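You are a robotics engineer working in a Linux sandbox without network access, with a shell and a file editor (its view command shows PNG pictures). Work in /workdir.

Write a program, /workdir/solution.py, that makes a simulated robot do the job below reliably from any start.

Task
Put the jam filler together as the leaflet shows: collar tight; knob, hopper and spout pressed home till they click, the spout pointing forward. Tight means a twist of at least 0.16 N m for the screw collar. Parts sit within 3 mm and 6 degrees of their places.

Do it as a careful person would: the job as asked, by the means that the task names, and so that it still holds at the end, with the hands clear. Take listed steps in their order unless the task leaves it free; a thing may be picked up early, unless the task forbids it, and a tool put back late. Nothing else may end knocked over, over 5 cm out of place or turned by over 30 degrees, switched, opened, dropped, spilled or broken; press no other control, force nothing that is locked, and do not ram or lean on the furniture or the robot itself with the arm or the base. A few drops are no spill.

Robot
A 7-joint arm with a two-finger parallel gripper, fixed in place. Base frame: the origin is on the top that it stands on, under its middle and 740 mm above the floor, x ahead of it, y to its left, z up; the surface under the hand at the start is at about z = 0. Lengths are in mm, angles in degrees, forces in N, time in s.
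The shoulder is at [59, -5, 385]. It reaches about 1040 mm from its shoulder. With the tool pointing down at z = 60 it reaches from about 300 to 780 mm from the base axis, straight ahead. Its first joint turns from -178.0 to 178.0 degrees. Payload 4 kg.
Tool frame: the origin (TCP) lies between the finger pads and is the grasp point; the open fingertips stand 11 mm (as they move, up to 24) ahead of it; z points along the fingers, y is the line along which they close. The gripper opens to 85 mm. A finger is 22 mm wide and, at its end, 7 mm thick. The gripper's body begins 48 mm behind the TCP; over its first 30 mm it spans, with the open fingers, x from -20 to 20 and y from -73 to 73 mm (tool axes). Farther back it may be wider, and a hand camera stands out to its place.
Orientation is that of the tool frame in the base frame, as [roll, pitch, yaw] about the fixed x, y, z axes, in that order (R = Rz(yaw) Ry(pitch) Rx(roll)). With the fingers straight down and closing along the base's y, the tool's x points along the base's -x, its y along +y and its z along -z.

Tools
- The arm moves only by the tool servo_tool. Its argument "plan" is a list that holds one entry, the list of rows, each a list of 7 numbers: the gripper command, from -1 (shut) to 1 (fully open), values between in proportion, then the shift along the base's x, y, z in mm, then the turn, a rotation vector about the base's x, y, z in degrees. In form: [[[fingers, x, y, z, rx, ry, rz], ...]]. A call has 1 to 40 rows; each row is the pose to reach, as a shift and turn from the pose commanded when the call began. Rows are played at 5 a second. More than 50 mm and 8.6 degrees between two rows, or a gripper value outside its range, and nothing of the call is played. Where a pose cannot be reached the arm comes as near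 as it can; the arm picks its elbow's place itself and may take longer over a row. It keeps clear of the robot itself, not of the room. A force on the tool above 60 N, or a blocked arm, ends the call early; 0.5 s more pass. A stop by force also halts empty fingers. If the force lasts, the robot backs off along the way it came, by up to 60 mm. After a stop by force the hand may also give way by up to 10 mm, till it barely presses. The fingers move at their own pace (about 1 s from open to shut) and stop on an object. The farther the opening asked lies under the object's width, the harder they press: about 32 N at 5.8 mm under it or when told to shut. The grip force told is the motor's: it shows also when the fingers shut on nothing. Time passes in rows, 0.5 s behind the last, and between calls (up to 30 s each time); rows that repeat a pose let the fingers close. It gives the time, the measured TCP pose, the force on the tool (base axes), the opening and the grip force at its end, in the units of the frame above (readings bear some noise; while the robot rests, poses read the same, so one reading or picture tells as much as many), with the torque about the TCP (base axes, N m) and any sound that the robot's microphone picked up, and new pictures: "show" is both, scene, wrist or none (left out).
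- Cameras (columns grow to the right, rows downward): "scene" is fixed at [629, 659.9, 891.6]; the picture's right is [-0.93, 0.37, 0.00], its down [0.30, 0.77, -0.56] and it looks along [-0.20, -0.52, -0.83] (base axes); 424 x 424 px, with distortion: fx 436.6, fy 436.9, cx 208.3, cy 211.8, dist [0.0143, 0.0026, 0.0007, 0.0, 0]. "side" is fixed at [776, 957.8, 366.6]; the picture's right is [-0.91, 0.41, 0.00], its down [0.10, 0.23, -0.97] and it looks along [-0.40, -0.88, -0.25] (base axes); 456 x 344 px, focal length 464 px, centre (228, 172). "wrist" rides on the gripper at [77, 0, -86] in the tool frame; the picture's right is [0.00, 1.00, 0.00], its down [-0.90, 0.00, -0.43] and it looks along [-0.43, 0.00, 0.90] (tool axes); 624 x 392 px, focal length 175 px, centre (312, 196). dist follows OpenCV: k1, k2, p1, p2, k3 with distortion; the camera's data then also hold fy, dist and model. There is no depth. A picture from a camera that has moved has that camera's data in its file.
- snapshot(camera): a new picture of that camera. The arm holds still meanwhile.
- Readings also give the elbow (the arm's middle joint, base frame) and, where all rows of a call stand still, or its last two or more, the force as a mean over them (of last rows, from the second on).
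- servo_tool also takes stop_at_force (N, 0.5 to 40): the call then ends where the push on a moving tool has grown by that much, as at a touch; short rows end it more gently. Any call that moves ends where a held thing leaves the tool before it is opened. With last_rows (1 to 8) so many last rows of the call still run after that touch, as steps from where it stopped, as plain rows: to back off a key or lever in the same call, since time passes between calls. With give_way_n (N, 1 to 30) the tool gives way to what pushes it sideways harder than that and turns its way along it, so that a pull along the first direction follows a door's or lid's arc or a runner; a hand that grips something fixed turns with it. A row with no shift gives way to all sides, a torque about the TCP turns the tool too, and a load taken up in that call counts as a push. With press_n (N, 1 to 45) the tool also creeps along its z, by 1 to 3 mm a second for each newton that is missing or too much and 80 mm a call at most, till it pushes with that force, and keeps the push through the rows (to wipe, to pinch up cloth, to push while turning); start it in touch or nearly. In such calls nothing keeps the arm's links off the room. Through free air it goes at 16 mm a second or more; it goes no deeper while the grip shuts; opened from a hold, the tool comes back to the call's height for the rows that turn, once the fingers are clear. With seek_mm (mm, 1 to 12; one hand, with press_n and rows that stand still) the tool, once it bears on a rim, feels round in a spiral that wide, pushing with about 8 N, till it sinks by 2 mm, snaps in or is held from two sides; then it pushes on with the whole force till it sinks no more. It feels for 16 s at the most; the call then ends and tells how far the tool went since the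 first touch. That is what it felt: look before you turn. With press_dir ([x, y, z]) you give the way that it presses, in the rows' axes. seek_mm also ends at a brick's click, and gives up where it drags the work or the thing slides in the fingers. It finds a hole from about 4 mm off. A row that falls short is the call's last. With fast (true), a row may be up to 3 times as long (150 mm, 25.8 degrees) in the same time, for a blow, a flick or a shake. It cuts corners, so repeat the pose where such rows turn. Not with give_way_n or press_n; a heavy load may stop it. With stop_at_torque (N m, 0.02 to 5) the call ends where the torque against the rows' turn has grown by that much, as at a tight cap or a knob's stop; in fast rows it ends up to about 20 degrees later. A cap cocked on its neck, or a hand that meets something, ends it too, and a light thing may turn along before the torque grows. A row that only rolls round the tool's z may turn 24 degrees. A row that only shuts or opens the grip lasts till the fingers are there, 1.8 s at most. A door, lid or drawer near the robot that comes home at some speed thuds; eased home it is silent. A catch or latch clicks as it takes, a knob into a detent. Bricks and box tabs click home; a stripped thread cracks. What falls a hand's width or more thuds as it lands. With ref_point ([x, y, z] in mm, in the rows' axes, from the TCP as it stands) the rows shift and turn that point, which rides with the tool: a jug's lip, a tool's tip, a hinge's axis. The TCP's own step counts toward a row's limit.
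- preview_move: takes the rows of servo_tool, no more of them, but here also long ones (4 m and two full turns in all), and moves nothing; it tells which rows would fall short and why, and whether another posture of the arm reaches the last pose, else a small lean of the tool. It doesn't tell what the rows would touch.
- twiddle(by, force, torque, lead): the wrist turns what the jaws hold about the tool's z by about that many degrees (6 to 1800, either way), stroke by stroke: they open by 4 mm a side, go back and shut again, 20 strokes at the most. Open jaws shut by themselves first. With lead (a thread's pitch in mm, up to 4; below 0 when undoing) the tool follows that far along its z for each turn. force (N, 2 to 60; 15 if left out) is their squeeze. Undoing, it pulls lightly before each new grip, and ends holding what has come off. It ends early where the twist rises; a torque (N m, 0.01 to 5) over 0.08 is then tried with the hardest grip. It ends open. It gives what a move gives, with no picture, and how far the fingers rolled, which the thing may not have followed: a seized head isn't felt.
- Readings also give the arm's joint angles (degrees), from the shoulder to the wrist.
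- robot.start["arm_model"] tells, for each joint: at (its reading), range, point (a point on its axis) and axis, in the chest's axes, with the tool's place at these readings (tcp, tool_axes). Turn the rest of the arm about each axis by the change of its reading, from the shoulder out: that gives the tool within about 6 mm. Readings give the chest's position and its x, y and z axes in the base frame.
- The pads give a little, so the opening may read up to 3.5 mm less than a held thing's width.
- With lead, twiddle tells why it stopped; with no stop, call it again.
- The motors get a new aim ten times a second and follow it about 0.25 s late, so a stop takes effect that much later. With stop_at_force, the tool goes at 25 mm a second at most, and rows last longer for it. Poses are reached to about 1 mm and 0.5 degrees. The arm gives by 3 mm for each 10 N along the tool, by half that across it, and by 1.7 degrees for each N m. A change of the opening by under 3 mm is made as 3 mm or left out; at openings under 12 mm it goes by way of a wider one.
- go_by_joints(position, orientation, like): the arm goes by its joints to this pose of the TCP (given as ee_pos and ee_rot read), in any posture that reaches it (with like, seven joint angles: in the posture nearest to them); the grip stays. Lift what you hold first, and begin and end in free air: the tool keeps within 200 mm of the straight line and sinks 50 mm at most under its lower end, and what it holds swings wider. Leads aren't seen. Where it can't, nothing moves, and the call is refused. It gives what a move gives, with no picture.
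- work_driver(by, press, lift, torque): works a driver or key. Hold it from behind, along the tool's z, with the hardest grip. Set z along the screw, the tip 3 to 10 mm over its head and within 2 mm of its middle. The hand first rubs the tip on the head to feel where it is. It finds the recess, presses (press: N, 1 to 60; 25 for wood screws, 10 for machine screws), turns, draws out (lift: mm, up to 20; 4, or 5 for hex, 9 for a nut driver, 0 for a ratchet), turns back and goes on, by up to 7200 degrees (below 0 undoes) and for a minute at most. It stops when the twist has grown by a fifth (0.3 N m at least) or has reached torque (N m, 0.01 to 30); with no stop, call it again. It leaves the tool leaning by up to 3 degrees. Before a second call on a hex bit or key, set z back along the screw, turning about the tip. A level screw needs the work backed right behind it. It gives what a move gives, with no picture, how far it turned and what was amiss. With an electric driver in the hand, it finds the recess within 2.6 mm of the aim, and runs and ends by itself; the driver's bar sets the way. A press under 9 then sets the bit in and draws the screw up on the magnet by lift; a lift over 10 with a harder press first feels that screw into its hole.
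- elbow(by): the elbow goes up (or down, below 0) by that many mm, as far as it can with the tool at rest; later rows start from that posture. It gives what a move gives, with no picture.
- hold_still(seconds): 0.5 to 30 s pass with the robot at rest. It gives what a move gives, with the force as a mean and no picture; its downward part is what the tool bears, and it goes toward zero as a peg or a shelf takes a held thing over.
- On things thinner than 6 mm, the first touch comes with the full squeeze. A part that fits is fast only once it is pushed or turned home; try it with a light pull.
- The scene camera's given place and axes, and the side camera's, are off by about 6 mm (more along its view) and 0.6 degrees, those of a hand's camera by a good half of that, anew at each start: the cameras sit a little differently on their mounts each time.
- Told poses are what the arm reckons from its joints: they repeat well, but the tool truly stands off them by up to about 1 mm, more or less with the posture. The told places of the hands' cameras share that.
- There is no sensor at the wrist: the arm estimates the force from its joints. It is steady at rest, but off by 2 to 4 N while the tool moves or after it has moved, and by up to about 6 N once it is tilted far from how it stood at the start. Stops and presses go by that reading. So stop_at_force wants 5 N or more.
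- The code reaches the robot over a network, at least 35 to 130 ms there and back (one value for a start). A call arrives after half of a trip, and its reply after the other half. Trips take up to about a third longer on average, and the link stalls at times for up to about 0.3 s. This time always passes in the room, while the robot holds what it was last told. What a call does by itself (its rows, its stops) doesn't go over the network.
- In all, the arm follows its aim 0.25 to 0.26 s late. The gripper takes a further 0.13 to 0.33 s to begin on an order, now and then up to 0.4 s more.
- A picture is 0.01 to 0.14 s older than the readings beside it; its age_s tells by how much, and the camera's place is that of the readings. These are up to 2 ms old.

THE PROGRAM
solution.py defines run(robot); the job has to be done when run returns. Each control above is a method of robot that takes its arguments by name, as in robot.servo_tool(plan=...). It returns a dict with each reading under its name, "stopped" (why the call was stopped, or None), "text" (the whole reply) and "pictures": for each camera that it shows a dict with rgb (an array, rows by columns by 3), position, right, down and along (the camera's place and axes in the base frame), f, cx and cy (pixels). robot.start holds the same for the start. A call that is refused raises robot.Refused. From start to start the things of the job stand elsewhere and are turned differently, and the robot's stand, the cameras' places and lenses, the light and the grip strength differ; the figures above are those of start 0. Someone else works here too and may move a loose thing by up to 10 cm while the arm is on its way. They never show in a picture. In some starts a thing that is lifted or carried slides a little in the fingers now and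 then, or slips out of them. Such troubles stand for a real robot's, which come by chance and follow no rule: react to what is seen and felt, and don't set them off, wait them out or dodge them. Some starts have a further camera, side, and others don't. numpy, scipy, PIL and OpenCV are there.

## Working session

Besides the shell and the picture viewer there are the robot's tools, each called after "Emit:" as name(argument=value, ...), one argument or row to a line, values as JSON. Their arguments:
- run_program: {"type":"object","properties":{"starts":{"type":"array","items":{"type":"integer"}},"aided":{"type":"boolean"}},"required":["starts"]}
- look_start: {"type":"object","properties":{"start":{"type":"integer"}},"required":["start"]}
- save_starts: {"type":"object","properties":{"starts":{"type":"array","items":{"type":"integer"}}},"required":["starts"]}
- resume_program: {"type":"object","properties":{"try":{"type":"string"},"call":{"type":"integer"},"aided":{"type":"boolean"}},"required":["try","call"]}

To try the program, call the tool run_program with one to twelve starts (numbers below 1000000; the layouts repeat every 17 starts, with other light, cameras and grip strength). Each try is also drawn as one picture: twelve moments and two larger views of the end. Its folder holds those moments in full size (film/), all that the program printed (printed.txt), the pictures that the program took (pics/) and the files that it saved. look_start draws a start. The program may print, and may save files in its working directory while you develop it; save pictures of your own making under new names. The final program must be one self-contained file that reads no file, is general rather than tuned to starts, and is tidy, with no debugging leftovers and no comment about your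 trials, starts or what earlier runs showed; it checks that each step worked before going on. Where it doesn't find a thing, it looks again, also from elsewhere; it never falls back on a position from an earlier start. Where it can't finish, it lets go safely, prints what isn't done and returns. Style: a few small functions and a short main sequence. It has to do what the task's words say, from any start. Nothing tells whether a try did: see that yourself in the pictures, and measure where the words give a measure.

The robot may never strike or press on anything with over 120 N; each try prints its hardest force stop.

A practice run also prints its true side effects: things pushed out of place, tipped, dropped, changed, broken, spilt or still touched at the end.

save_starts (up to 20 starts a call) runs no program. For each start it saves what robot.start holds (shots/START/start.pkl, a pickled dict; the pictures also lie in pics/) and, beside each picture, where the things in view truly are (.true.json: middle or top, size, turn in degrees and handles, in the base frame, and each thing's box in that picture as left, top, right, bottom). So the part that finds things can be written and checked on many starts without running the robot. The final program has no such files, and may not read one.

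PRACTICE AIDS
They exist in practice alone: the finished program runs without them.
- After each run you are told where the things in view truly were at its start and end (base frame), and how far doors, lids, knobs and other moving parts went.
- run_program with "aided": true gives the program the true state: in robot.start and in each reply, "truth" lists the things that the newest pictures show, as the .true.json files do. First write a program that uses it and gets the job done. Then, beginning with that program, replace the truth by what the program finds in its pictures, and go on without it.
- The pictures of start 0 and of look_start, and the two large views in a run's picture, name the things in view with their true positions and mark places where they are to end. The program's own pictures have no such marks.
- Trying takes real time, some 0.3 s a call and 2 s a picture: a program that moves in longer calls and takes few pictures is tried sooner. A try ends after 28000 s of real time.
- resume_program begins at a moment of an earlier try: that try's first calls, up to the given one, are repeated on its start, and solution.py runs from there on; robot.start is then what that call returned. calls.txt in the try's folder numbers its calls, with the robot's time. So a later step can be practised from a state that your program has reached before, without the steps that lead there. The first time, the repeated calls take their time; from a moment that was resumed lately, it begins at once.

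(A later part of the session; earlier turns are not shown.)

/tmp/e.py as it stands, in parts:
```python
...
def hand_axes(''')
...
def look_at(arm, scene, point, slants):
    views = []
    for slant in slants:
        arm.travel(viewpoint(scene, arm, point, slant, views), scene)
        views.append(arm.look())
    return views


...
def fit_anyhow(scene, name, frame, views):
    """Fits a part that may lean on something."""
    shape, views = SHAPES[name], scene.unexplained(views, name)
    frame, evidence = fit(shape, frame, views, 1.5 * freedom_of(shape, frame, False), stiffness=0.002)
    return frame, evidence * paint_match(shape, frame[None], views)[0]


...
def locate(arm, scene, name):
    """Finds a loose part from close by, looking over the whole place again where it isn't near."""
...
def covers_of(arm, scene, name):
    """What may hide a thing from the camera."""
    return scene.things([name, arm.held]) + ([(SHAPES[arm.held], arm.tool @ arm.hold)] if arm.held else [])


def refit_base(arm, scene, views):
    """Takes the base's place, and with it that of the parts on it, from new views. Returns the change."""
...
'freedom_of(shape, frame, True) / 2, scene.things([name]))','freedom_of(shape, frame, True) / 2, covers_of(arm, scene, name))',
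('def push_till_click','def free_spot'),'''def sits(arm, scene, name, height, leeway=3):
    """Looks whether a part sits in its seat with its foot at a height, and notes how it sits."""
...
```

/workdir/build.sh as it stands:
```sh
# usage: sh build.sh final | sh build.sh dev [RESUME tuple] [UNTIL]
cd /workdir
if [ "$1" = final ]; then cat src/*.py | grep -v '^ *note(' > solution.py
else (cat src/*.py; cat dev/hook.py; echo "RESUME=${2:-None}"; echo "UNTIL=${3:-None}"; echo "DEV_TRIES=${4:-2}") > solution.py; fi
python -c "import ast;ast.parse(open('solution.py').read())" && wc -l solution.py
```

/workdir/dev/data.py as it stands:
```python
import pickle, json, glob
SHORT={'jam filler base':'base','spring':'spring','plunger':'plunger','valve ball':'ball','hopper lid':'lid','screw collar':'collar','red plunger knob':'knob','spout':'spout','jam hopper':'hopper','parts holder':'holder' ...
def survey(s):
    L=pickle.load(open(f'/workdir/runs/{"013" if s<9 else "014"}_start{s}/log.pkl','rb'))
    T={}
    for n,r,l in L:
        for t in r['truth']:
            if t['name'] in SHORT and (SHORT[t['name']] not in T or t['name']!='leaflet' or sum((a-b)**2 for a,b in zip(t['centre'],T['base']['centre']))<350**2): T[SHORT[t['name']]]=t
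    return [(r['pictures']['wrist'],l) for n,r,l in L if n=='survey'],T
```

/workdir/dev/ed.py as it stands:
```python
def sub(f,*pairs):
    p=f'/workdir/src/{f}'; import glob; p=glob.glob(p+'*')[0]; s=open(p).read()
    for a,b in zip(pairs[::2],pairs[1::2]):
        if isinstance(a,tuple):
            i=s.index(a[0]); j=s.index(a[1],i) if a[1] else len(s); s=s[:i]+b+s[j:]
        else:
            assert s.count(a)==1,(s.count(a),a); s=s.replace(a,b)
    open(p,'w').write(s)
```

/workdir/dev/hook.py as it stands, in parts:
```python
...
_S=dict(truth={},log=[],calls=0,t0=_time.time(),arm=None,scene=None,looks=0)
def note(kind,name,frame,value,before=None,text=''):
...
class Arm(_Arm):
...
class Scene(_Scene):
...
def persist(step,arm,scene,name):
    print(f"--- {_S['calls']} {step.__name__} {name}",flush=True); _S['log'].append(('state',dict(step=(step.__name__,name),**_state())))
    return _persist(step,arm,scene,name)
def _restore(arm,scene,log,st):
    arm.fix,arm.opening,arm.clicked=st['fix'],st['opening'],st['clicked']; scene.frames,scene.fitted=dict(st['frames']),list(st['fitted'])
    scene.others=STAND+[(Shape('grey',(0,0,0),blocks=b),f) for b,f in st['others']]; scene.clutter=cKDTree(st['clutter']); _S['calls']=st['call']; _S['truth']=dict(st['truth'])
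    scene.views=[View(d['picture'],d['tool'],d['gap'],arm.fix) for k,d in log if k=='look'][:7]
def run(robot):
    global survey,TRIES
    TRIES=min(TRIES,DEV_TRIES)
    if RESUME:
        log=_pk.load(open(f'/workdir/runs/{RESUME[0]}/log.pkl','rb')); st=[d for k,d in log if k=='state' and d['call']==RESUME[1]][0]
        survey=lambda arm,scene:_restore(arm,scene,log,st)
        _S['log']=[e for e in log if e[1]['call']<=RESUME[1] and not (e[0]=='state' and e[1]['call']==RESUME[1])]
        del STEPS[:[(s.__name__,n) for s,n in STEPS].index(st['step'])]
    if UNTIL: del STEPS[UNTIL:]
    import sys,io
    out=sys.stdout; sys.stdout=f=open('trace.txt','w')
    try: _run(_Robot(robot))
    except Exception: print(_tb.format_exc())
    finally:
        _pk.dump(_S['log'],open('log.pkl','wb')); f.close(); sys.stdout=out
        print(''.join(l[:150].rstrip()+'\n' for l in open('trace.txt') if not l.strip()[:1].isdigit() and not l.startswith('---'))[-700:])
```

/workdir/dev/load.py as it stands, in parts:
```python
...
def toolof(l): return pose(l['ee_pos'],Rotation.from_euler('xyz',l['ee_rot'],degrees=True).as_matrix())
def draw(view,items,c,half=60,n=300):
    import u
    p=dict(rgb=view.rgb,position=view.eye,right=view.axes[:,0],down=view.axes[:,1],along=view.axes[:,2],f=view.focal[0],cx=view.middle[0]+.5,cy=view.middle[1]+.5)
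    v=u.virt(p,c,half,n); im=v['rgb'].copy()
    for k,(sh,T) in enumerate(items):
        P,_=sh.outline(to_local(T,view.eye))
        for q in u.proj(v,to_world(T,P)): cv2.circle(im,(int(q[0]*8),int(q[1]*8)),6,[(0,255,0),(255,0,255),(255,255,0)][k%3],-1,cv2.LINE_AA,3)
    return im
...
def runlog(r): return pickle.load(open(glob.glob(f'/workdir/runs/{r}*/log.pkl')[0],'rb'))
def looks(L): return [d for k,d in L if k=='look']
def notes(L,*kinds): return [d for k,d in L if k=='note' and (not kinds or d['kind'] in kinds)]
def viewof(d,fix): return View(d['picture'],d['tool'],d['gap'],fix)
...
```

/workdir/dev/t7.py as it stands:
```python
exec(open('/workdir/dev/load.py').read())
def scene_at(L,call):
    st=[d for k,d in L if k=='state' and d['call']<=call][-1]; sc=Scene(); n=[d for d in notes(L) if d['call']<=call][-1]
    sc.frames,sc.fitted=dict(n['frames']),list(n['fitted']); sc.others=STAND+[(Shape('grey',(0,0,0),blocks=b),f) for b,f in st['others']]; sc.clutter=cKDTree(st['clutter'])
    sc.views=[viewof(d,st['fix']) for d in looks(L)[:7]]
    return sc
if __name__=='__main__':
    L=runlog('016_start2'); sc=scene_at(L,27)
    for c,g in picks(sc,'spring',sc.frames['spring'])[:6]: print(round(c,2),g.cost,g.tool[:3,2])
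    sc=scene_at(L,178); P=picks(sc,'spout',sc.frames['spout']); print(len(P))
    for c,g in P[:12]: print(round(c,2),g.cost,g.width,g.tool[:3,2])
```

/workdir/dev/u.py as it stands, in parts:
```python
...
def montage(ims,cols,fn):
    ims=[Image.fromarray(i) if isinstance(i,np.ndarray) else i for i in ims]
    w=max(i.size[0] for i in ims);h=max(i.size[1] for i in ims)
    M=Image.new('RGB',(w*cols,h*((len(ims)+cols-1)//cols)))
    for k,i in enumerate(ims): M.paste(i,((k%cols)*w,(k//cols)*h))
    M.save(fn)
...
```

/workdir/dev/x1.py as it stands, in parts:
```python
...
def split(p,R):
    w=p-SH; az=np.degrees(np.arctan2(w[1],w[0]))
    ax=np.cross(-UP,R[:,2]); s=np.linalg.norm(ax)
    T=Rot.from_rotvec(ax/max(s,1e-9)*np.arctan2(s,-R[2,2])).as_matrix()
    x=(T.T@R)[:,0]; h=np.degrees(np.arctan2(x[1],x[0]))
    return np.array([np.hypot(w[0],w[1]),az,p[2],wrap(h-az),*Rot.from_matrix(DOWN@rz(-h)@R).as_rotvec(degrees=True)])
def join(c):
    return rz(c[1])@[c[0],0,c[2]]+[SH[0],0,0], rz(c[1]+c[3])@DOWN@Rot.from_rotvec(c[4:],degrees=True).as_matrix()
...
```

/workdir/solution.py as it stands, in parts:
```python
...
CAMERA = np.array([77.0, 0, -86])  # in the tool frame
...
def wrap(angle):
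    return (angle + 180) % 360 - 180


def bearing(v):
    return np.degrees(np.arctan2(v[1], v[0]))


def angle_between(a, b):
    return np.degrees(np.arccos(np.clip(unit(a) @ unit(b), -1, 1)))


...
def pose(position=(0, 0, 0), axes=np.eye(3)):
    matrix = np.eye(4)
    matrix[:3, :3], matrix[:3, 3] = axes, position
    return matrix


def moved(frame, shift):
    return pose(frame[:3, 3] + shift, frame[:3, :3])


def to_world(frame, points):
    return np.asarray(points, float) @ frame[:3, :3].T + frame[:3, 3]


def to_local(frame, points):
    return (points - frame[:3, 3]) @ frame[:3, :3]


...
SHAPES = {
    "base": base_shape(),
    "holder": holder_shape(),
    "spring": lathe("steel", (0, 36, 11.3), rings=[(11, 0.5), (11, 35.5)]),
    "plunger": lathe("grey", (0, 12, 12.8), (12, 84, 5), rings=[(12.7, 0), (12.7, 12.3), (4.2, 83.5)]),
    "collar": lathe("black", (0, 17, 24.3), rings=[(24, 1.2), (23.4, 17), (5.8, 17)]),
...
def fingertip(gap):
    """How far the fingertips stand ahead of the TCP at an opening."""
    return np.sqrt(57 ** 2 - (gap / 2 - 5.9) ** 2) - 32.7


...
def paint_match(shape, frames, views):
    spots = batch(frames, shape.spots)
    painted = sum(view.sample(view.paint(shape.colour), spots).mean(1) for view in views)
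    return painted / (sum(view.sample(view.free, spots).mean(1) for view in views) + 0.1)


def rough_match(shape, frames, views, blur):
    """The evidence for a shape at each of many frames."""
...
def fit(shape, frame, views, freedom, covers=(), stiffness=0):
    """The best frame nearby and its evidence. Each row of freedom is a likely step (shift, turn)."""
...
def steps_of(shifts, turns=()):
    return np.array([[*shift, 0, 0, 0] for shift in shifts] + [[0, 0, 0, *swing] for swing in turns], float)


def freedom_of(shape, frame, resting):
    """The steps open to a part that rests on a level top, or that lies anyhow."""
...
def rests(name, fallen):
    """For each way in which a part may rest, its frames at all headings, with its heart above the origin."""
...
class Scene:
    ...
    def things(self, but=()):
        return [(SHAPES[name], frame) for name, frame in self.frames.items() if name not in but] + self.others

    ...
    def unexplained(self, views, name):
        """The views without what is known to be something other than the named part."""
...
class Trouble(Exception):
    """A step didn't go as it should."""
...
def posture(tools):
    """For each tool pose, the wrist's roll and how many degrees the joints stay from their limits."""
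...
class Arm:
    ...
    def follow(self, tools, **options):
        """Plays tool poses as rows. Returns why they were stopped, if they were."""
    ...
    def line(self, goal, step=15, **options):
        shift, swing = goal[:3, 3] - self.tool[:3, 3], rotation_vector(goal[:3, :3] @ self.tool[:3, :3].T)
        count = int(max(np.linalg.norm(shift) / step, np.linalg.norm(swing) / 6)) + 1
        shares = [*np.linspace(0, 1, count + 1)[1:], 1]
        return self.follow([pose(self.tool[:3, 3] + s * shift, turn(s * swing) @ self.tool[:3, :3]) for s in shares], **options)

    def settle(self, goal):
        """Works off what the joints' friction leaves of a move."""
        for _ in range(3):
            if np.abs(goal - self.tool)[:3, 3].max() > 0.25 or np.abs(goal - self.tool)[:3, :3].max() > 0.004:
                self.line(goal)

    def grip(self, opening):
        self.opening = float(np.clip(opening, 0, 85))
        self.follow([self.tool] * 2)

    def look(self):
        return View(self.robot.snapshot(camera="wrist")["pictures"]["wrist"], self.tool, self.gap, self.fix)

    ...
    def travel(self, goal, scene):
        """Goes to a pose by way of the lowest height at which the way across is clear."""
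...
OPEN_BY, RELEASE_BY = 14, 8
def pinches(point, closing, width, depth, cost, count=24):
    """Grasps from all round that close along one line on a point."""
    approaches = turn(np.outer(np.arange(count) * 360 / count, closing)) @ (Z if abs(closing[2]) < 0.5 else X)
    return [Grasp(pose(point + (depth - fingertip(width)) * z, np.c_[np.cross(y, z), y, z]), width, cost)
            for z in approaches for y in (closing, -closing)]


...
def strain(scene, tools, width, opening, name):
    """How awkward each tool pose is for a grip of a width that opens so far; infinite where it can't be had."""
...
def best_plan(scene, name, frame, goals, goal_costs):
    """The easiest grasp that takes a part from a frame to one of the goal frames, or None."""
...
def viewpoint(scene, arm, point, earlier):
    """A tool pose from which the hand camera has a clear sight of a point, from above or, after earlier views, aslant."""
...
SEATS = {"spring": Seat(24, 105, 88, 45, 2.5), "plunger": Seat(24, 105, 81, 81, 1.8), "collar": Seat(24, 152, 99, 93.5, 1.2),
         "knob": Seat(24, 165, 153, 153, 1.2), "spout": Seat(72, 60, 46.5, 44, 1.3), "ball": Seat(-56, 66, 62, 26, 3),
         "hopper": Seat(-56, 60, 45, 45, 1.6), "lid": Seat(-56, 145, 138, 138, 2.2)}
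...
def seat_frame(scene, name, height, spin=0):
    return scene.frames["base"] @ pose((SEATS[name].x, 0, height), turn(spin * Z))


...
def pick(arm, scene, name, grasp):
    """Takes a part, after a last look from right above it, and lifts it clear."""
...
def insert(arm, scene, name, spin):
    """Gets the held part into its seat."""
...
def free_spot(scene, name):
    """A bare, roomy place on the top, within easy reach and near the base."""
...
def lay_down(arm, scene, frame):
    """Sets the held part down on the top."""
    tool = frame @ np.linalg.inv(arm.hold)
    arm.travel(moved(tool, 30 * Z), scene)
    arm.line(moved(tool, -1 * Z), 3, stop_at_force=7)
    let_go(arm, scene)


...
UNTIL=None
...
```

```bash
cd /workdir && python - <<'E'
s=open('/tmp/e.py').read()
i=s.index("('def push_till_click','def free_spot')")
s=s[:i]+'''('def push_till_click','def free_spot'),\'\'\'def check_seat(arm, scene, name):
    """Looks whether a part sits in its seat, and notes how. One that is sunk in its seat shows only from above."""
    shape, seat, sunk = SHAPES[name], SEATS[name], name in ("spring", "ball")
    scene.frames[name] = seat_frame(scene, name, seat.end)
    scene.fitted.add(name)
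    views = look_at(arm, scene, to_world(scene.frames[name], shape.skin[:, 2].max() * Z), (0,) if sunk else (55, 0))
    refit_base(arm, scene, views)
    frames = np.array([seat_frame(scene, name, seat.end + rise, spin) for rise in range(THREAD + 1 if name == "collar" else 1)
                       for spin in range(0, 360, 360 if shape.round else 3)])
    expected = frames[rough_match(shape, frames, views, 1).argmax()]
    steps = steps_of([X, Y, Z / 2 if sunk else 3 * Z], [] if shape.round else [2 * X, 2 * Y, 3 * Z])
    frame, evidence = fit(shape, expected, views, steps, covers_of(arm, scene, name), 0.005)
    coloured = shape.colour == "steel" or paint_match(shape, frame[None], views)[0] > 0.3
    note("seated", name, frame, evidence, expected, text=f"paint {paint_match(shape, frame[None], views)[0]:.2f}")
    scene.frames[name] = frame
    if not coloured or evidence < 0.13 or (not sunk and np.linalg.norm((frame - expected)[:3, 3]) > 3):
        scene.fitted.remove(name)
        raise Trouble(f"the {name} doesn't sit in its place")


\'\'\',
('def move_aside',None),\'\'\'def aside_plan(scene, name):
    """How to lay a part down anew so that it can be taken to its seat, or None."""
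    spot, goals, costs = free_spot(scene, name), [], []
    for frame in np.concatenate(rests(name, True))[::1 if SHAPES[name].round else 2]:
        if abs(frame[2, 1]) < 0.5 and (onward := seat_plan(scene, name, moved(frame, spot))):
            goals.append(moved(frame, spot))
            costs.append(onward.cost)
    return best_plan(scene, name, scene.frames[name], np.array(goals), np.array(costs)) if goals else None


def make_ready(arm, scene, name):
    """Finds a part and the plan to take it to its seat, laying it down anew first where that is easier."""
    for _ in range(3):
        locate(arm, scene, name)
        direct = seat_plan(scene, name, scene.frames[name])
        detour = None if direct and direct.cost < 25 else aside_plan(scene, name)
        if direct and (not detour or direct.cost < detour.cost + 5):
            return direct
        if not detour:
            break
        note("aside", name, detour.goal, detour.cost, text=f"width {detour.grasp.width} rank {detour.grasp.cost}")
        pick(arm, scene, name, detour.grasp)
        lay_down(arm, scene, detour.goal)
    raise Trouble(f"the {name} can't be grasped where it lies")


def back_off(arm, scene):
    """Puts back what is held and takes the open hand up."""
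    if arm.held:
        arm.line(moved(arm.tool, 30 * Z))
        lay_down(arm, scene, arm.taken_from)
    arm.grip(arm.gap + RELEASE_BY)
    arm.line(arm.tool @ pose(-np.clip(230 - arm.tool[2, 3], 10, 70) * Z))


def upright_hand(scene, name, point, width, opening, headings, tilts=(0,)):
    """The easiest tool pose with the fingers down and their tips at a point."""
    axes = [hand_axes(bearing(scene.frames["base"][:3, 0]) + heading, tilt) for heading in headings for tilt in tilts]
    tools = np.array([pose(point - fingertip(width) * a[:, 2], a) for a in axes])
    costs = strain(scene, tools, width, opening, name) + abs(posture(tools)[0]) / 100
    if costs.min() == np.inf:
        raise Trouble(f"the {name} can't be reached")
    return tools[costs.argmin()]


def approach(arm, scene, tool, opening, height):
    """Comes down to a pose at the filler after a last look at the base. Returns that pose, corrected."""
    arm.grip(opening)
    arm.travel(moved(tool, height * Z), scene)
    corrected = refit_base(arm, scene, [arm.look()]) @ tool
    if np.linalg.norm((corrected - tool)[:3, 3]) > 4:
        raise Trouble("the base has moved")
    if arm.line(corrected, 6, stop_at_force=10):
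        raise Trouble("the fingers met something on their way down")
    arm.settle(corrected)
    return corrected


# ---------------------------------------------------------------- the steps

def put(arm, scene, name):
    """Puts a loose part into its seat. One that slips out right above its seat may have fallen into it."""
    try:
        plan = make_ready(arm, scene, name)
        note("plan", name, plan.goal, plan.cost, text=f"tilt {angle_between((plan.goal @ plan.grasp.tool)[:3, 2], -Z):.0f} width {plan.grasp.width} rank {plan.grasp.cost}")
        pick(arm, scene, name, plan.grasp)
        insert(arm, scene, name, spin_of(scene, plan.goal))
        let_go(arm, scene)
    except Lost:
        if np.linalg.norm((arm.tool @ arm.hold - seat_frame(scene, name, 0))[:2, 3]) > 25:
            del scene.frames[name]
            raise
        back_off(arm, scene)
    check_seat(arm, scene, name)


def screw(arm, scene, name, way):
    """Turns the collar down (way 1) till the twist stops it twice running, or back up (way -1). Tells whether it stopped."""
    tool = upright_hand(scene, name, seat_frame(scene, name, SEATS[name].end + 10)[:3, 3], 49, 63, range(0, 360, 15))
    tool, stops = approach(arm, scene, tool, 63, 70), 0
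    for _ in range(8 if way > 0 else 1):
        reply = arm.note(arm.robot.twiddle(by=600 * way, force=30, torque=0.3 if way > 0 else 0.6, lead=3 * way))
        note("twiddle", name, arm.tool, arm.tool[2, 3], text=reply["text"][reply["text"].find("fingers rolled"):])
        stops = stops + 1 if "twist" in (reply["stopped"] or "") else 0
        arm.grip(63)
        if stops == 2:
            break
        arm.line(tool)
    arm.line(moved(arm.tool, 75 * Z))
    return stops == 2


def tighten(arm, scene, name):
    """Screws the collar tight. Undoes it if it binds before it is down."""
    stopped = screw(arm, scene, name, 1)
    check_seat(arm, scene, name)
    down = to_local(seat_frame(scene, name, SEATS[name].end), scene.frames[name][:3, 3])[2] < 3
    if not down:
        screw(arm, scene, name, -1)
    if not (stopped and down):
        raise Trouble("the collar isn't tight")


def turn_nozzle(arm, scene, name, spin):
    """Takes the loose spout by its nozzle and turns it forward, as far as one grip reaches."""
    arc = np.array([seat_frame(scene, name, SEATS[name].end, s) for s in np.linspace(spin, 0, int(abs(spin) / 5) + 2)])
    options = [grasp for radius in (32, 45) for grasp in pinches(np.array([0, -radius, 52]), X, 8, 6, 0) if grasp.tool[2, 2] < -0.8]
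    costs = np.array([strain(scene, arc @ grasp.tool, 8, 22, name) for grasp in options])
    reached = (np.cumsum(costs, 1) < np.inf).sum(1)
    best = min(range(len(options)), key=lambda i: (-reached[i], costs[i, :reached[i]].sum()))
    if reached[best] < 2:
        raise Trouble("the spout's nozzle can't be reached")
    note("turn", name, arc[0], spin, text=f"{reached[best]} of {len(arc)}")
    tools = arc[:reached[best]] @ options[best].tool
    tools = approach(arm, scene, tools[0], 22, 30) @ np.linalg.inv(tools[0]) @ tools
    arm.grip(0)
    arm.follow([*tools, tools[-1]])
    arm.settle(tools[-1])
    arm.grip(22)
    arm.line(arm.tool @ pose(-30 * Z), 10)


def point_forward(arm, scene, name):
    """Turns the spout till it is seen to point forward."""
    for _ in range(4):
        spin = spin_of(scene, scene.frames[name])
        if abs(spin) < 2.5 or arm.clicked:
            return
        turn_nozzle(arm, scene, name, spin)
        check_seat(arm, scene, name)
    raise Trouble("the spout doesn't point forward")


def press_home(arm, scene, name):
    """Presses the knob on its top, the spout on its bend or the hopper on its floor with shut fingers till it clicks."""
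    if not arm.clicked:
        spot, height = {"knob": ((0, 0, 28), 20), "spout": ((0, -6, 58), 20), "hopper": ((0, 0, 42.5), 75)}[name]
        tool = upright_hand(scene, name, to_world(seat_frame(scene, name, SEATS[name].end), spot), 0, 0,
                            range(0, 360, 180 if name == "spout" else 15), (0, -5, 5))
        tool = approach(arm, scene, moved(tool, 8 * Z), 0, height)
        arm.line(moved(tool, -12 * Z), 2, stop_at_force=7)
        for force in (24, 32):
            if not arm.clicked:
                arm.follow([arm.tool] * 8, press_n=force, press_dir=[0, 0, -1])
                note("push", name, arm.tool, force, text=f"{arm.clicked} {arm.reply['ft_force']}")
        arm.line(moved(tool, height * Z))
    check_seat(arm, scene, name)
    if not arm.clicked:
        raise Trouble(f"the {name} didn't click")


FINISHING = {"collar": [tighten], "knob": [press_home], "spout": [point_forward, press_home], "hopper": [press_home]}
TRIES = 6


def install(arm, scene, name):
    if name not in scene.fitted:
        put(arm, scene, name)
    for finish in FINISHING.get(name, []):
        finish(arm, scene, name)


def persist(step, arm, scene, name):
    """Does a step, backing off and trying again after trouble. Tells whether it worked."""
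    for _ in range(TRIES):
        try:
            step(arm, scene, name)
            return True
        except (Trouble, arm.robot.Refused) as trouble:
            print(f"{name}: {trouble}")
        for _ in range(2):
            with suppress(Trouble, arm.robot.Refused):
                back_off(arm, scene)
                break
    return False


STEPS = [(survey, "base")] + [(install, name) for name in SEATS]


def run(robot):
    arm, scene = Arm(robot), Scene()
    for index, (step, name) in enumerate(STEPS):
        if not persist(step, arm, scene, name):
            print("Not done:", ", ".join(f"{step.__name__} {name}" for step, name in STEPS[index:]))
            return
    print("The jam filler is put together.")
\'\'\',
\'\'\'def seat_plan(\'\'\',\'\'\'def spin_of(scene, frame):
    """How far a part is turned from the base, by the way round that keeps the spout's nozzle off the barrel."""
    return wrap(bearing(frame[:3, 0]) - bearing(scene.frames["base"][:3, 0]) - 90) + 90


def seat_plan(\'\'\',
'ON_ROD = ("collar", "knob")\\n','ON_ROD = ("collar", "knob")\\nTHREAD = 12  # how much higher the collar may rest while it is loose\\n',
\'\'\'    arm.line(moved(arm.tool, 30 * Z), 10)


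def let_go\'\'\',\'\'\'    arm.clicked = False
    arm.line(moved(arm.tool, 30 * Z), 10)


def let_go\'\'\',
\'\'\'def fit_anyhow(scene, name, frame, views):
    """Fits a part that may lean on something."""
    shape, views = SHAPES[name], scene.unexplained(views, name)
    frame, evidence = fit(shape, frame, views, 1.5 * freedom_of(shape, frame, False), stiffness=0.002)\'\'\',\'\'\'def fit_anyhow(scene, name, frame, views):
    """Fits a part that may lean on something."""
    shape = SHAPES[name]
    frame, evidence = fit(shape, frame, views, 1.5 * freedom_of(shape, frame, False), scene.things([name]), 0.002)\'\'\')
sub('d_','self.fitted, self.views = {}, [], []','self.fitted, self.views = {}, set(), []')
'''
open('/tmp/e.py','w').write(s)
E
python /tmp/e.py && python - <<'E'
s=open('/workdir/dev/hook.py').read()
s=s.replace("scene.frames,scene.fitted=dict(st['frames']),list(st['fitted'])","scene.frames,scene.fitted=dict(st['frames']),set(st['fitted'])")
s=s.replace("""        survey=lambda arm,scene:_restore(arm,scene,log,st)
""","")
s=s.replace("""        del STEPS[:[(s.__name__,n) for s,n in STEPS].index(st['step'])]
""","""        del STEPS[:[n for s,n in STEPS].index(st['step'][1])]
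        STEPS.insert(0,(lambda arm,scene,name:_restore(arm,scene,log,st),'base'))
""").replace("global survey,TRIES","global TRIES")
s=s.replace("""    print(f"--- {_S['calls']} {step.__name__} {name}",flush=True); _S""","""    print(f"--- {_S['calls']} {step.__name__} {name}",flush=True)
    if step is install: _S""")
s=s.replace("if UNTIL: del STEPS[UNTIL:]","if UNTIL: STEPS[:]=[(s,n) for s,n in STEPS if n=='base' or n in UNTIL]")
open('/workdir/dev/hook.py','w').write(s)
E
sed -i 's/list(n\[.fitted.\])/set(n["fitted"])/' dev/t7.py
sh build.sh dev None None 3 && python -m pyflakes solution.py 2>/dev/null | head; cat > /tmp/a.py <<'E'
exec(open('/workdir/dev/t7.py').read().split("if __name__")[0])
L=runlog('019_start2'); sc=scene_at(L,391)
class A: roll=0; gap=30
for n,h in (('plunger',165),('collar',110),('knob',181),('spout',102),('hopper',145),('lid',172)):
    p=seat_frame(sc,n,h)[:3,3]; V=[]
    for sl in (55,0):
        t=time.time(); T=viewpoint(sc,A,p,sl,V); eye=to_world(T,CAMERA); V.append(type('v',(),dict(eye=eye)))
        print(n,sl,round(angle_between(p-eye,-Z)),round(np.linalg.norm(p-eye)),'tool tilt',round(angle_between(T[:3,2],-Z)),T[:3,3],round(time.time()-t,1))
E
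python /tmp/a.py
```

```text
1369 solution.py
plunger 55 56 200 tool tilt 10 [524.57 169.93 191.38] 0.4
plunger 0 0 200 tool tilt 0 [419.61  16.61 279.  ] 0.4
collar 55 54 200 tool tilt 20 [ 483.44 -120.94  171.92] 0.4
collar 0 0 200 tool tilt 0 [419.61  16.61 224.  ] 0.7
knob 55 56 200 tool tilt 10 [524.57 169.93 207.38] 0.4
knob 0 0 200 tool tilt 0 [419.61  16.61 295.  ] 0.4
spout 55 54 200 tool tilt 20 [ 439.   -154.42  163.92] 0.3
spout 0 0 200 tool tilt 0 [386.79 -12.05 216.  ] 0.3
hopper 55 47 200 tool tilt 0 [534.27 -66.25 196.49] 0.4
hopper 0 0 200 tool tilt 0 [475.14  66.42 259.  ] 0.6
lid 55 56 200 tool tilt 10 [562.23 230.56 198.38] 0.4
lid 0 0 200 tool tilt 0 [475.14  66.42 286.  ] 0.4
```

Emit:
run_program(
  starts=[0,1,3,4],
  aided=true,
)

```text
start 0: the program ran to its end; ended at 491 s after 214 calls; force stops 0; side effects: none; picture: runs/020_start0/film.png
truly, at the start (base frame, mm): jam filler base middle [541.0, 83.0, 53.0], turned -134.0 degrees; spring middle [343.0, -83.0, 18.0], turned 155.0 degrees; plunger middle [571.0, -39.0, 42.0], turned -93.0 degrees; valve ball middle [359.0, 173.0, 9.0], turned 83.0 degrees; hopper lid middle [444.0, 287.0, 17.0], turned 15.0 degrees; screw collar middle [409.0, -177.0, 9.0], turned 79.0 degrees; red plunger knob middle [351.0, 31.0, 14.0], turned -23.0 degrees; spout middle [642.0, 298.0, 7.0], turned 30.0 degrees; jam hopper middle [730.0, 144.0, 60.0], turned 57.0 degrees; parts holder middle [642.0, 209.0, 13.0], turned -137.0 degrees
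truly, at the end (base frame, mm): jam filler base middle [541.0, 83.0, 53.0], turned -134.0 degrees; spring middle [522.0, 64.0, 63.0], turned -168.0 degrees; plunger middle [524.0, 65.0, 123.0], turned 170.0 degrees; valve ball middle [359.0, 173.0, 9.0], turned 83.0 degrees; hopper lid middle [444.0, 287.0, 17.0], turned 15.0 degrees; screw collar middle [524.0, 65.0, 102.0], turned 4.0 degrees; red plunger knob middle [300.0, 82.0, 14.0], turned -159.0 degrees; spout middle [642.0, 298.0, 7.0], turned 30.0 degrees; jam hopper middle [730.0, 144.0, 60.0], turned 57.0 degrees; parts holder middle [642.0, 209.0, 13.0], turned -137.0 degrees; gingerbread chimney middle [318.0, -149.0, 20.0], turned -135.0 degrees; gingerbread roof middle [211.0, -93.0, 10.0], turned -135.0 degrees; leaflet middle [698.0, -130.0, 133.0], turned -137.0 degrees
spring: the spring isn't where it was
plunger: the plunger doesn't sit in its place
knob: the knob left the fingers
knob: the knob can't be grasped where it lies
knob: the knob can't be grasped where it lies
Not done: install knob, install spout, install ball, install hopper, install lid

start 1: the program ran to its end; ended at 676 s after 331 calls; force stops 0; side effects: none; picture: runs/020_start1/film.png
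truly, at the start (base frame, mm): jam filler base middle [322.0, 559.0, 53.0], turned -91.0 degrees; spring middle [174.0, 517.0, 18.0], turned -69.0 degrees; plunger middle [416.0, 418.0, 42.0], turned -174.0 degrees; valve ball middle [270.0, 847.0, 9.0], turned -32.0 degrees; hopper lid middle [91.0, 672.0, 17.0], turned -10.0 degrees; screw collar middle [196.0, 424.0, 9.0], turned -17.0 degrees; red plunger knob middle [322.0, 370.0, 14.0], turned -33.0 degrees; spout middle [211.0, 731.0, 13.0], turned -114.0 degrees; jam hopper middle [362.0, 739.0, 60.0], turned 79.0 degrees; leaflet middle [578.0, 493.0, 133.0], turned -90.0 degrees; gingerbread chimney middle [330.0, 270.0, 20.0], turned -90.0 degrees; door gable middle [406.0, 155.0, 62.0], turned -90.0 degrees; gingerbread wall middle [364.0, 155.0, 40.0], turned -90.0 degrees; gingerbread wall middle [322.0, 155.0, 40.0], turned -90.0 degrees; gingerbread roof middle [215.0, 234.0, 10.0], turned -90.0 degrees; window gable middle [448.0, 155.0, 62.0], turned -90.0 degrees
truly, at the end (base frame, mm): jam filler base middle [322.0, 559.0, 53.0], turned -91.0 degrees; spring middle [320.0, 534.0, 63.0], turned -117.0 degrees; plunger middle [322.0, 534.0, 123.0], turned 125.0 degrees; valve ball middle [323.0, 614.0, 35.0], turned -107.0 degrees; hopper lid middle [324.0, 614.0, 155.0], turned -99.0 degrees; screw collar middle [322.0, 534.0, 102.0], turned 13.0 degrees; red plunger knob middle [322.0, 534.0, 167.0], turned 13.0 degrees; spout middle [295.0, 486.0, 74.0], turned -90.0 degrees; jam hopper middle [323.0, 614.0, 95.0], turned 153.0 degrees; leaflet middle [578.0, 493.0, 133.0], turned -90.0 degrees; parts holder middle [288.0, 753.0, 13.0], turned -101.0 degrees; gingerbread chimney middle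 [330.0, 270.0, 20.0], turned -90.0 degrees; gingerbread roof middle [215.0, 234.0, 10.0], turned -90.0 degrees
The jam filler is put together.

start 3: the program ran to its end; ended at 823 s after 372 calls; force stops 0; side effects: none; picture: runs/020_start3/film.png
truly, at the start (base frame, mm): jam filler base middle [321.0, -352.0, 53.0], turned -177.0 degrees; spring middle [287.0, -238.0, 18.0], turned 162.0 degrees; plunger middle [127.0, -281.0, 42.0], turned -139.0 degrees; valve ball middle [568.0, -302.0, 9.0], turned -67.0 degrees; hopper lid middle [391.0, -195.0, 17.0], turned 171.0 degrees; screw collar middle [183.0, -173.0, 9.0], turned -147.0 degrees; red plunger knob middle [271.0, -141.0, 14.0], turned 4.0 degrees; spout middle [318.0, -440.0, 12.0], turned -91.0 degrees; jam hopper middle [505.0, -390.0, 60.0], turned 0.0 degrees; parts holder middle [505.0, -315.0, 13.0], turned -180.0 degrees; leaflet middle [318.0, -586.0, 133.0], turned -179.0 degrees
truly, at the end (base frame, mm): jam filler base middle [321.0, -352.0, 53.0], turned -177.0 degrees; spring middle [295.0, -353.0, 63.0], turned -131.0 degrees; plunger middle [297.0, -353.0, 123.0], turned 165.0 degrees; valve ball middle [375.0, -350.0, 35.0], turned 180.0 degrees; hopper lid middle [376.0, -349.0, 155.0], turned 160.0 degrees; screw collar middle [296.0, -353.0, 102.0], turned -132.0 degrees; red plunger knob middle [297.0, -353.0, 167.0], turned -38.0 degrees; spout middle [247.0, -330.0, 74.0], turned -176.0 degrees; jam hopper middle [376.0, -349.0, 95.0], turned -119.0 degrees; leaflet middle [318.0, -586.0, 133.0], turned -179.0 degrees; parts holder middle [504.0, -314.0, 13.0], turned 180.0 degrees; gingerbread chimney middle [20.0, -330.0, 20.0],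 turned 180.0 degrees; gingerbread roof middle [-16.0, -215.0, 10.0], turned 180.0 degrees
spout: the spout can't be grasped where it lies
spout: the spout can't be grasped where it lies
The jam filler is put together.

start 4: the program ran to its end; ended at 712 s after 334 calls; force stops 0; side effects: none; picture: runs/020_start4/film.png
truly, at the start (base frame, mm): jam filler base middle [576.0, 95.0, 53.0], turned -135.0 degrees; spring middle [413.0, 17.0, 18.0], turned -105.0 degrees; plunger middle [624.0, -8.0, 42.0], turned 25.0 degrees; valve ball middle [619.0, 377.0, 9.0], turned -75.0 degrees; hopper lid middle [491.0, 352.0, 17.0], turned 144.0 degrees; screw collar middle [472.0, 203.0, 9.0], turned 3.0 degrees; red plunger knob middle [378.0, 122.0, 14.0], turned -25.0 degrees; spout middle [589.0, 263.0, 7.0], turned 12.0 degrees; jam hopper middle [739.0, 187.0, 60.0], turned 45.0 degrees
truly, at the end (base frame, mm): jam filler base middle [576.0, 95.0, 53.0], turned -135.0 degrees; spring middle [559.0, 79.0, 63.0], turned -136.0 degrees; plunger middle [559.0, 78.0, 123.0], turned -80.0 degrees; valve ball middle [615.0, 134.0, 35.0], turned -165.0 degrees; hopper lid middle [615.0, 135.0, 155.0], turned 174.0 degrees; screw collar middle [558.0, 78.0, 102.0], turned 80.0 degrees; red plunger knob middle [559.0, 78.0, 167.0], turned -40.0 degrees; spout middle [506.0, 63.0, 74.0], turned -136.0 degrees; jam hopper middle [615.0, 134.0, 95.0], turned 153.0 degrees; parts holder middle [685.0, 240.0, 13.0], turned -135.0 degrees; leaflet middle [747.0, -75.0, 133.0], turned -136.0 degrees
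The jam filler is put together.
```

```bash
cd /workdir && cp solution.py dev/sol_020.py; grep -v 'refit base' runs/020_start0/trace.txt | cut -c1-150; echo; grep -A200 'install spout' runs/020_start3/trace.txt | grep -B200 'install ball' | grep -v 'refit base' | cut -c1-150
```

```text
--- 0 survey base
 15  51s survey base 0.34 err [ 1.   1.1 -0.5] tilt 0/0 yaw 0.3 
 15  61s survey holder 0.34 err [ 1.2  0.3 -8. ] tilt 0/0 
 15  70s survey hopper 0.44 err [1.8 1.6 0. ] tilt 0/0 
 15  75s survey lid 0.38 err [1.8 2.  0. ] tilt 0/0 
 15  82s survey collar 0.43 err [ 1.4  1.3 -0.5] tilt 0/0 
 15  90s survey knob 0.46 err [ 1.6  1.7 -1.5] tilt 0/0 
 15  95s survey ball 0.40 err [2.1 0.7 0. ] tilt 0/0 
 15 103s survey plunger 0.29 err [1.  1.1 0. ] tilt 0/0 
 15 132s survey spout 0.18 err [1.9 2.5 0.8] tilt 76/81 yaw 15.0 
 15 138s survey spring 0.09 err [ 0.7 -0.9  0. ] tilt 0/0 
--- 23 install spring
 27 201s close spring 0.17 err [ 2.3 -0.2  0. ] tilt 0/0 
 27 202s plan spring 4.97  tilt 0 width 22.7 rank 0.0
 30 208s hover spring 0.02 err [-42.8  31.8   0. ] tilt 0/0 d [4.9 0.1 0. ] 
spring: the spring isn't where it was
 36 217s close spring 0.03 err [-20.3  10.9  -6.9] tilt 90/0 
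 36 219s wider spring 0.19 err [ 1.7  1.2 -3.2] tilt 4/0 
 40 229s close spring 0.09 err [0.6 1.1 0. ] tilt 0/0 
 40 230s plan spring 4.22  tilt 0 width 22.7 rank 0.0
 43 235s hover spring 0.30 err [ 0.3 -0.1  0. ] tilt 0/0 d [-0.3 -1.3  0. ] 
 49 248s held spring 0.43 err [ 1.2  1.3 -1.7] tilt 5/0 d [ 0.3 -0.  -1.8] 23.5
 51 251s held spring 0.43 err [ 1.5  0.2 -1.9] tilt 1/5 d [-0.  -0.3 -0. ] 23.5
 54 259s lower spring -1.46  False [0.5 0.6] [0.3, -0.8, 0.2]
 58 266s seated spring 0.31 err [ 5.6  0.7 -0. ] tilt 0/0 d [ 2.3 -1.8  0. ] paint 0.12
--- 58 install plunger
 62 275s close plunger 0.36 err [1.5 1.3 0. ] tilt 0/0 
 62 275s plan plunger 2.87  tilt 0 width 10 rank 0.0
 65 281s hover plunger 0.34 err [0.1 0.9 0. ] tilt 0/0 d [-1.4 -0.4  0. ] 
 71 291s held plunger 0.33 err [  0.5  -1.2 -12.6] tilt 16/0 d [  0.3  -0.2 -12. ] 10.0
 73 295s held plunger 0.28 err [  1.3  -4.8 -11.5] tilt 0/16 d [-0.1  0.   0. ] 10.0
 78 302s lower plunger 7.66  True [-0.6  1.4] [0.4, 0.4, 0.1]
 83 309s lower plunger 10.06  True [-0.2  0.2] [1.1, -0.1, -0.2]
 88 318s lower plunger 1.36  True [-0.5  0.5] [0.4, -0.5, 0.8]
 94 328s seated plunger 0.13 err [  1.2  -5.7 -11.1] tilt 0/14 d [-0.2  1.5  2. ] paint 0.95
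plunger: the plunger doesn't sit in its place
100 337s close plunger 0.08 err [-14.2   2.7 -50. ] tilt 0/14 
100 339s wider plunger 0.38 err [ 1.2  1.  -0.1] tilt 14/14 
100 340s plan plunger 3.85  tilt 0 width 10 rank 0.0
103 348s hover plunger 0.44 err [ 1.   0.3 -0.1] tilt 14/14 d [-0.2 -0.7  0. ] 
112 359s held plunger 0.36 err [-0.1  1.6  0.5] tilt 1/1 d [ 0.1  0.4 -0.1] 10.0
114 362s held plunger 0.42 err [-0.3  1.9  0.2] tilt 0/1 d [ 0.1  0.2 -0. ] 10.0
119 370s lower plunger -1.67  False [-0.6 -0.1] [0.8, -0.3, 0.7]
125 380s seated plunger 0.26 err [ 0.1  2.1 -0.4] tilt 0/0 d [-0.8  0.6 -0.3] paint 0.95
--- 125 install collar
129 388s close collar 0.45 err [ 0.6  0.5 -0.5] tilt 0/0 
129 388s plan collar 7.17  tilt 0 width 48.8 rank 0.5
132 392s hover collar 0.47 err [ 0.9  1.1 -0.5] tilt 0/0 d [0.3 0.6 0. ] 
138 403s held collar 0.42 err [ 1.2 -0.1  0.2] tilt 0/0 d [-0.1  0.5  0. ] 48.9
138 404s refit plunger 0.20 err [ 0.6  2.4 -0.4] tilt 0/0 
140 407s held collar 0.45 err [0.9 1.  0.2] tilt 0/1 d [-0.1  0.4 -0. ] 48.9
140 408s refit plunger 0.14 err [ 0.9  2.5 -0.4] tilt 0/0 
145 420s lower collar 5.99  True [ 0.2 -0.1] [1.1, -0.5, 0.5]
151 433s seated collar 0.48 err [ 0.8  1.3 -1.1] tilt 0/0 d [-0.3 -0.3  0. ] paint 0.95
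159 521s twiddle collar 123.10  fingers rolled: 600.0 | strokes: 5
162 594s twiddle collar 122.90  fingers rolled: 470.0 | strokes: 5 | stopped: the twist at the wrist rose to the torque asked for
165 619s twiddle collar 126.90  fingers rolled: 1.0 | strokes: 2 | stopped: the twist at the wrist rose to the torque asked for
171 634s seated collar 0.47 err [ 0.9  1.6 -0.8] tilt 0/0 d [-0.2 -0.  -0.7] paint 0.95
--- 171 install knob
175 645s close knob 0.44 err [ 1.1  2.1 -1.5] tilt 0/0 
175 645s plan knob 4.26  tilt 0 width 38 rank 0.0
178 653s hover knob 0.51 err [ 0.6  0.6 -1.5] tilt 0/0 d [-0.5 -1.5  0. ] 
186      * ['heard: thud'] stopped in row 5: the held thing left the tool; the commanded pose is now the measured one [352.5, 33.2, 224.1] 0.0
knob: the knob left the fingers
202 699s survey knob 0.36 err [ 1.7  0.3 -1.5] tilt 180/180 
206 713s close knob 0.29 err [ 1.  -0.7 -1.5] tilt 180/180 
knob: the knob can't be grasped where it lies
212 733s close knob 0.30 err [ 0.9 -0.9 -1.5] tilt 180/180 
knob: the knob can't be grasped where it lies
Not done: install knob, install spout, install ball, install hopper, install lid

--- 178 install spout
184 704s close spout 0.14 err [ -1.7   0.1 -14.3] tilt 86/108 yaw 134.9 
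spout: the spout can't be grasped where it lies
192 754s close spout 0.14 err [ -1.5  -2.2 -15.1] tilt 86/108 yaw 124.3 
spout: the spout can't be grasped where it lies
200 800s close spout 0.12 err [-7.4 -0.6 -4.7] tilt 96/108 yaw -27.3 
200 811s aside spout 45.30  width 22 rank 1.5
203 828s hover spout 0.16 err [-9.9 -2.9 -4.7] tilt 96/108 yaw -28.0 d [-2.5 -2.3 -0. ] 
220 870s close spout 0.21 err [-0.9 -0.7 -2. ] tilt 90/90 yaw 0.6 
220 871s plan spout 12.51  tilt 53 width 23 rank 1.5
223 878s hover spout 0.21 err [-1.3 -0.6 -2. ] tilt 90/90 yaw 1.3 d [-0.4  0.1  0. ] 
232 897s held spout 0.32 err [ 0.9  0.7 -1. ] tilt 0/0 yaw -4.2 d [-0.5 -0.1 -0.6] 22.8
234 900s held spout 0.26 err [ 1.4  0.4 -1.2] tilt 0/0 yaw -4.0 d [ 0.2  0.1 -0. ] 22.8
239 908s lower spout -1.45  False [ 0.  -0.2] [0.1, -3.3, -1.4]
245 921s seated spout 0.34 err [-2.8 -0.3 -0.9] tilt 3/4 yaw 2.0 d [ 0.   0.8 -0.1] paint 0.56
245 921s turn spout 8.59  3 of 3
262 945s seated spout 0.36 err [-2.5  0.5 -1. ] tilt 3/4 yaw 1.6 d [-0.8  0.7 -0.2] paint 0.58
271      * ['heard: snap'] None [246.9, -354.0, 122.5] 0.0
271 960s push spout 24.00  True [-1.6, -1.6, 23.4]
276 975s seated spout 0.35 err [-2.2  1.8 -1. ] tilt 2/0 yaw 1.0 d [ 0.3  0.9 -0.1] paint 0.63
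--- 276 install ball
```

View /workdir/runs/020_start0/film.png

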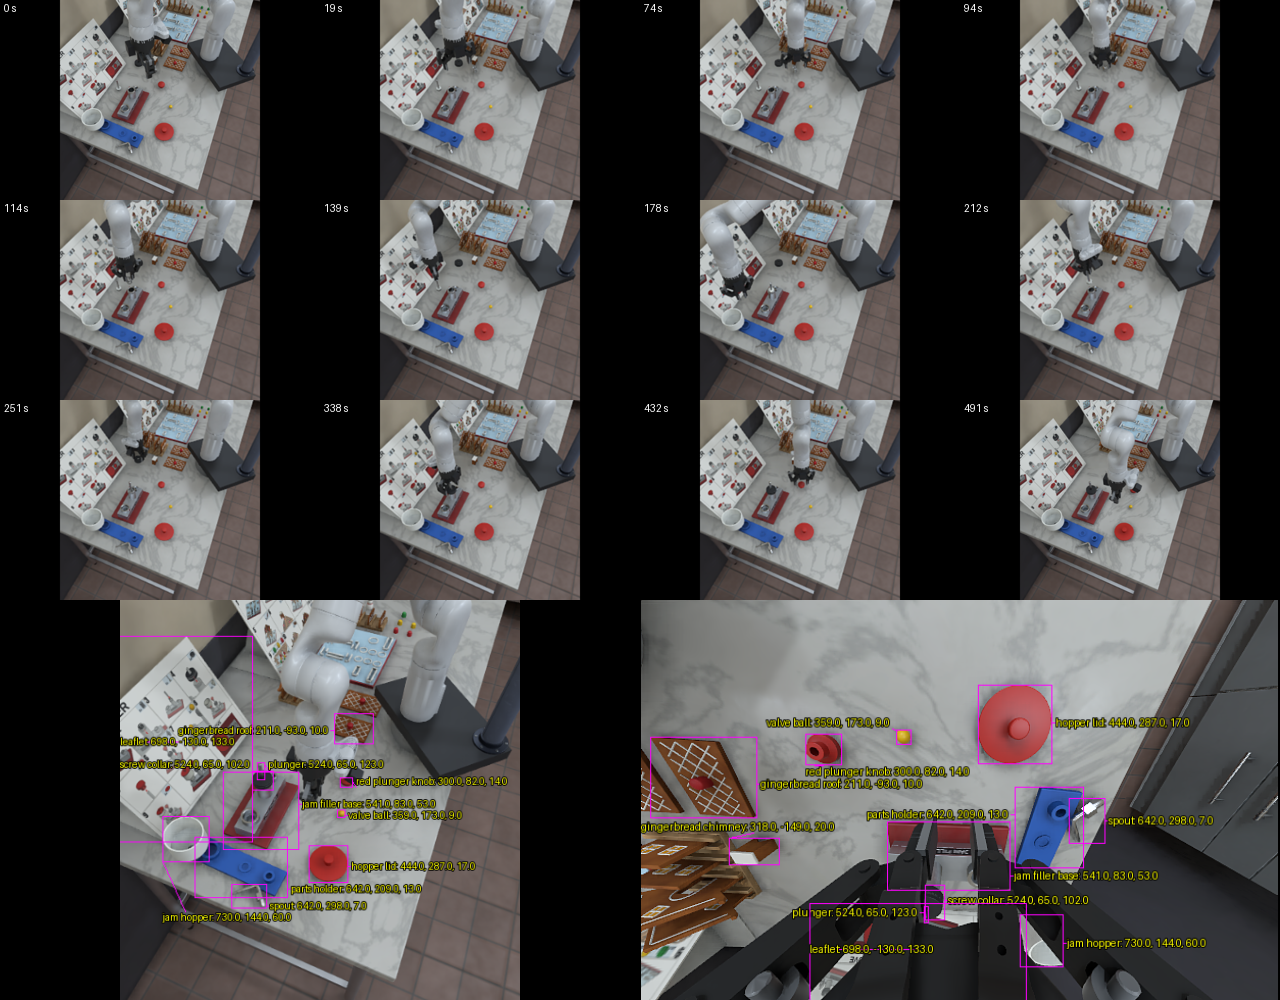

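```bash
cd /workdir && cat > dev/slides.py <<'E'
exec(open('/workdir/dev/load.py').read())
for r in sys.argv[1:]:
  for f in sorted(glob.glob(f'/workdir/runs/{r}*/log.pkl')):
    L=pickle.load(open(f,'rb')); name=None; last=None
    for k,d in L:
        if k=='note' and d['kind']=='hover': name=d['name']; last=None
        if k=='move' and name:
            rp=d['reply']
            if rp['grip_force']>15 and rp['finger_gap']>2.5 and 'press_n' not in d['kw']:
                t=d['truth'][name]; T=toolof(rp); p=to_local(T,np.array(t['centre'])); cur=(p,t['tilt'],rp['finger_gap'],angle_between(T[:3,2],-Z),t['centre'])
                if last and np.linalg.norm(p-last[0])>2.2 and t['centre']!=last[4]: print(f.split('/')[-2],d['call'],name,'d',(p-last[0]).round(1),'tilt',last[1],cur[1],'gap',last[2],cur[2],'tool tilt %.0f %.0f'%(last[3],cur[3]),'force' if rp['stopped'] else '')
                if not last or t['centre']!=last[4]: last=cur
            elif last: name=None
E
python dev/slides.py 016 018 020; cat > /tmp/a.py <<'E'
exec(open('/workdir/dev/load.py').read())
ims=[]
L=runlog('020_start0'); D=looks(L)
for n in notes(L,'held'):
    if n['call'] in (49,71):
        d=[d for d in D if d['call']==n['call']][0]; v=viewof(d,n['fix']); sh=SHAPES[n['name']]
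        c=to_world(n['before'],sh.heart); ims+=[draw(v,[(sh,n['before']),(sh,n['frame'])],c,sh.size*1.3,400)]
n=[n for n in notes(L,'close') if n['call']==206][0]
for d in D:
    if 203<=d['call']<=206: ims+=[draw(viewof(d,n['fix']),[(SHAPES['knob'],n['frame'])],to_world(n['frame'],12*Z),35,400)]
L=runlog('020_start3'); D=looks(L)
n=[n for n in notes(L,'close') if n['call']==184][0]
for d in D:
    if 179<=d['call']<=184 or d['call']==203: ims+=[draw(viewof(d,n['fix']),[],np.array([318,-440,12.]),60,400)]
montage(ims,4,'v/a.png')
E
python /tmp/a.py
```

```text
018_start2 186 spout d [-7.7 -2.3  7.2] tilt 90 2 gap 22.4 20.0 tool tilt 44 45 
018_start2 339 ball d [-0.5 -0.3 -2.3] tilt 1 1 gap 17.9 17.9 tool tilt 0 0 
020_start1 317 lid d [ 1.4 -0.1  3.3] tilt 0 3 gap 23.7 23.7 tool tilt 0 0 
020_start3 211 spout d [ 1.5  4.  -5.3] tilt 107 102 gap 22.4 20.0 tool tilt 7 20 
```

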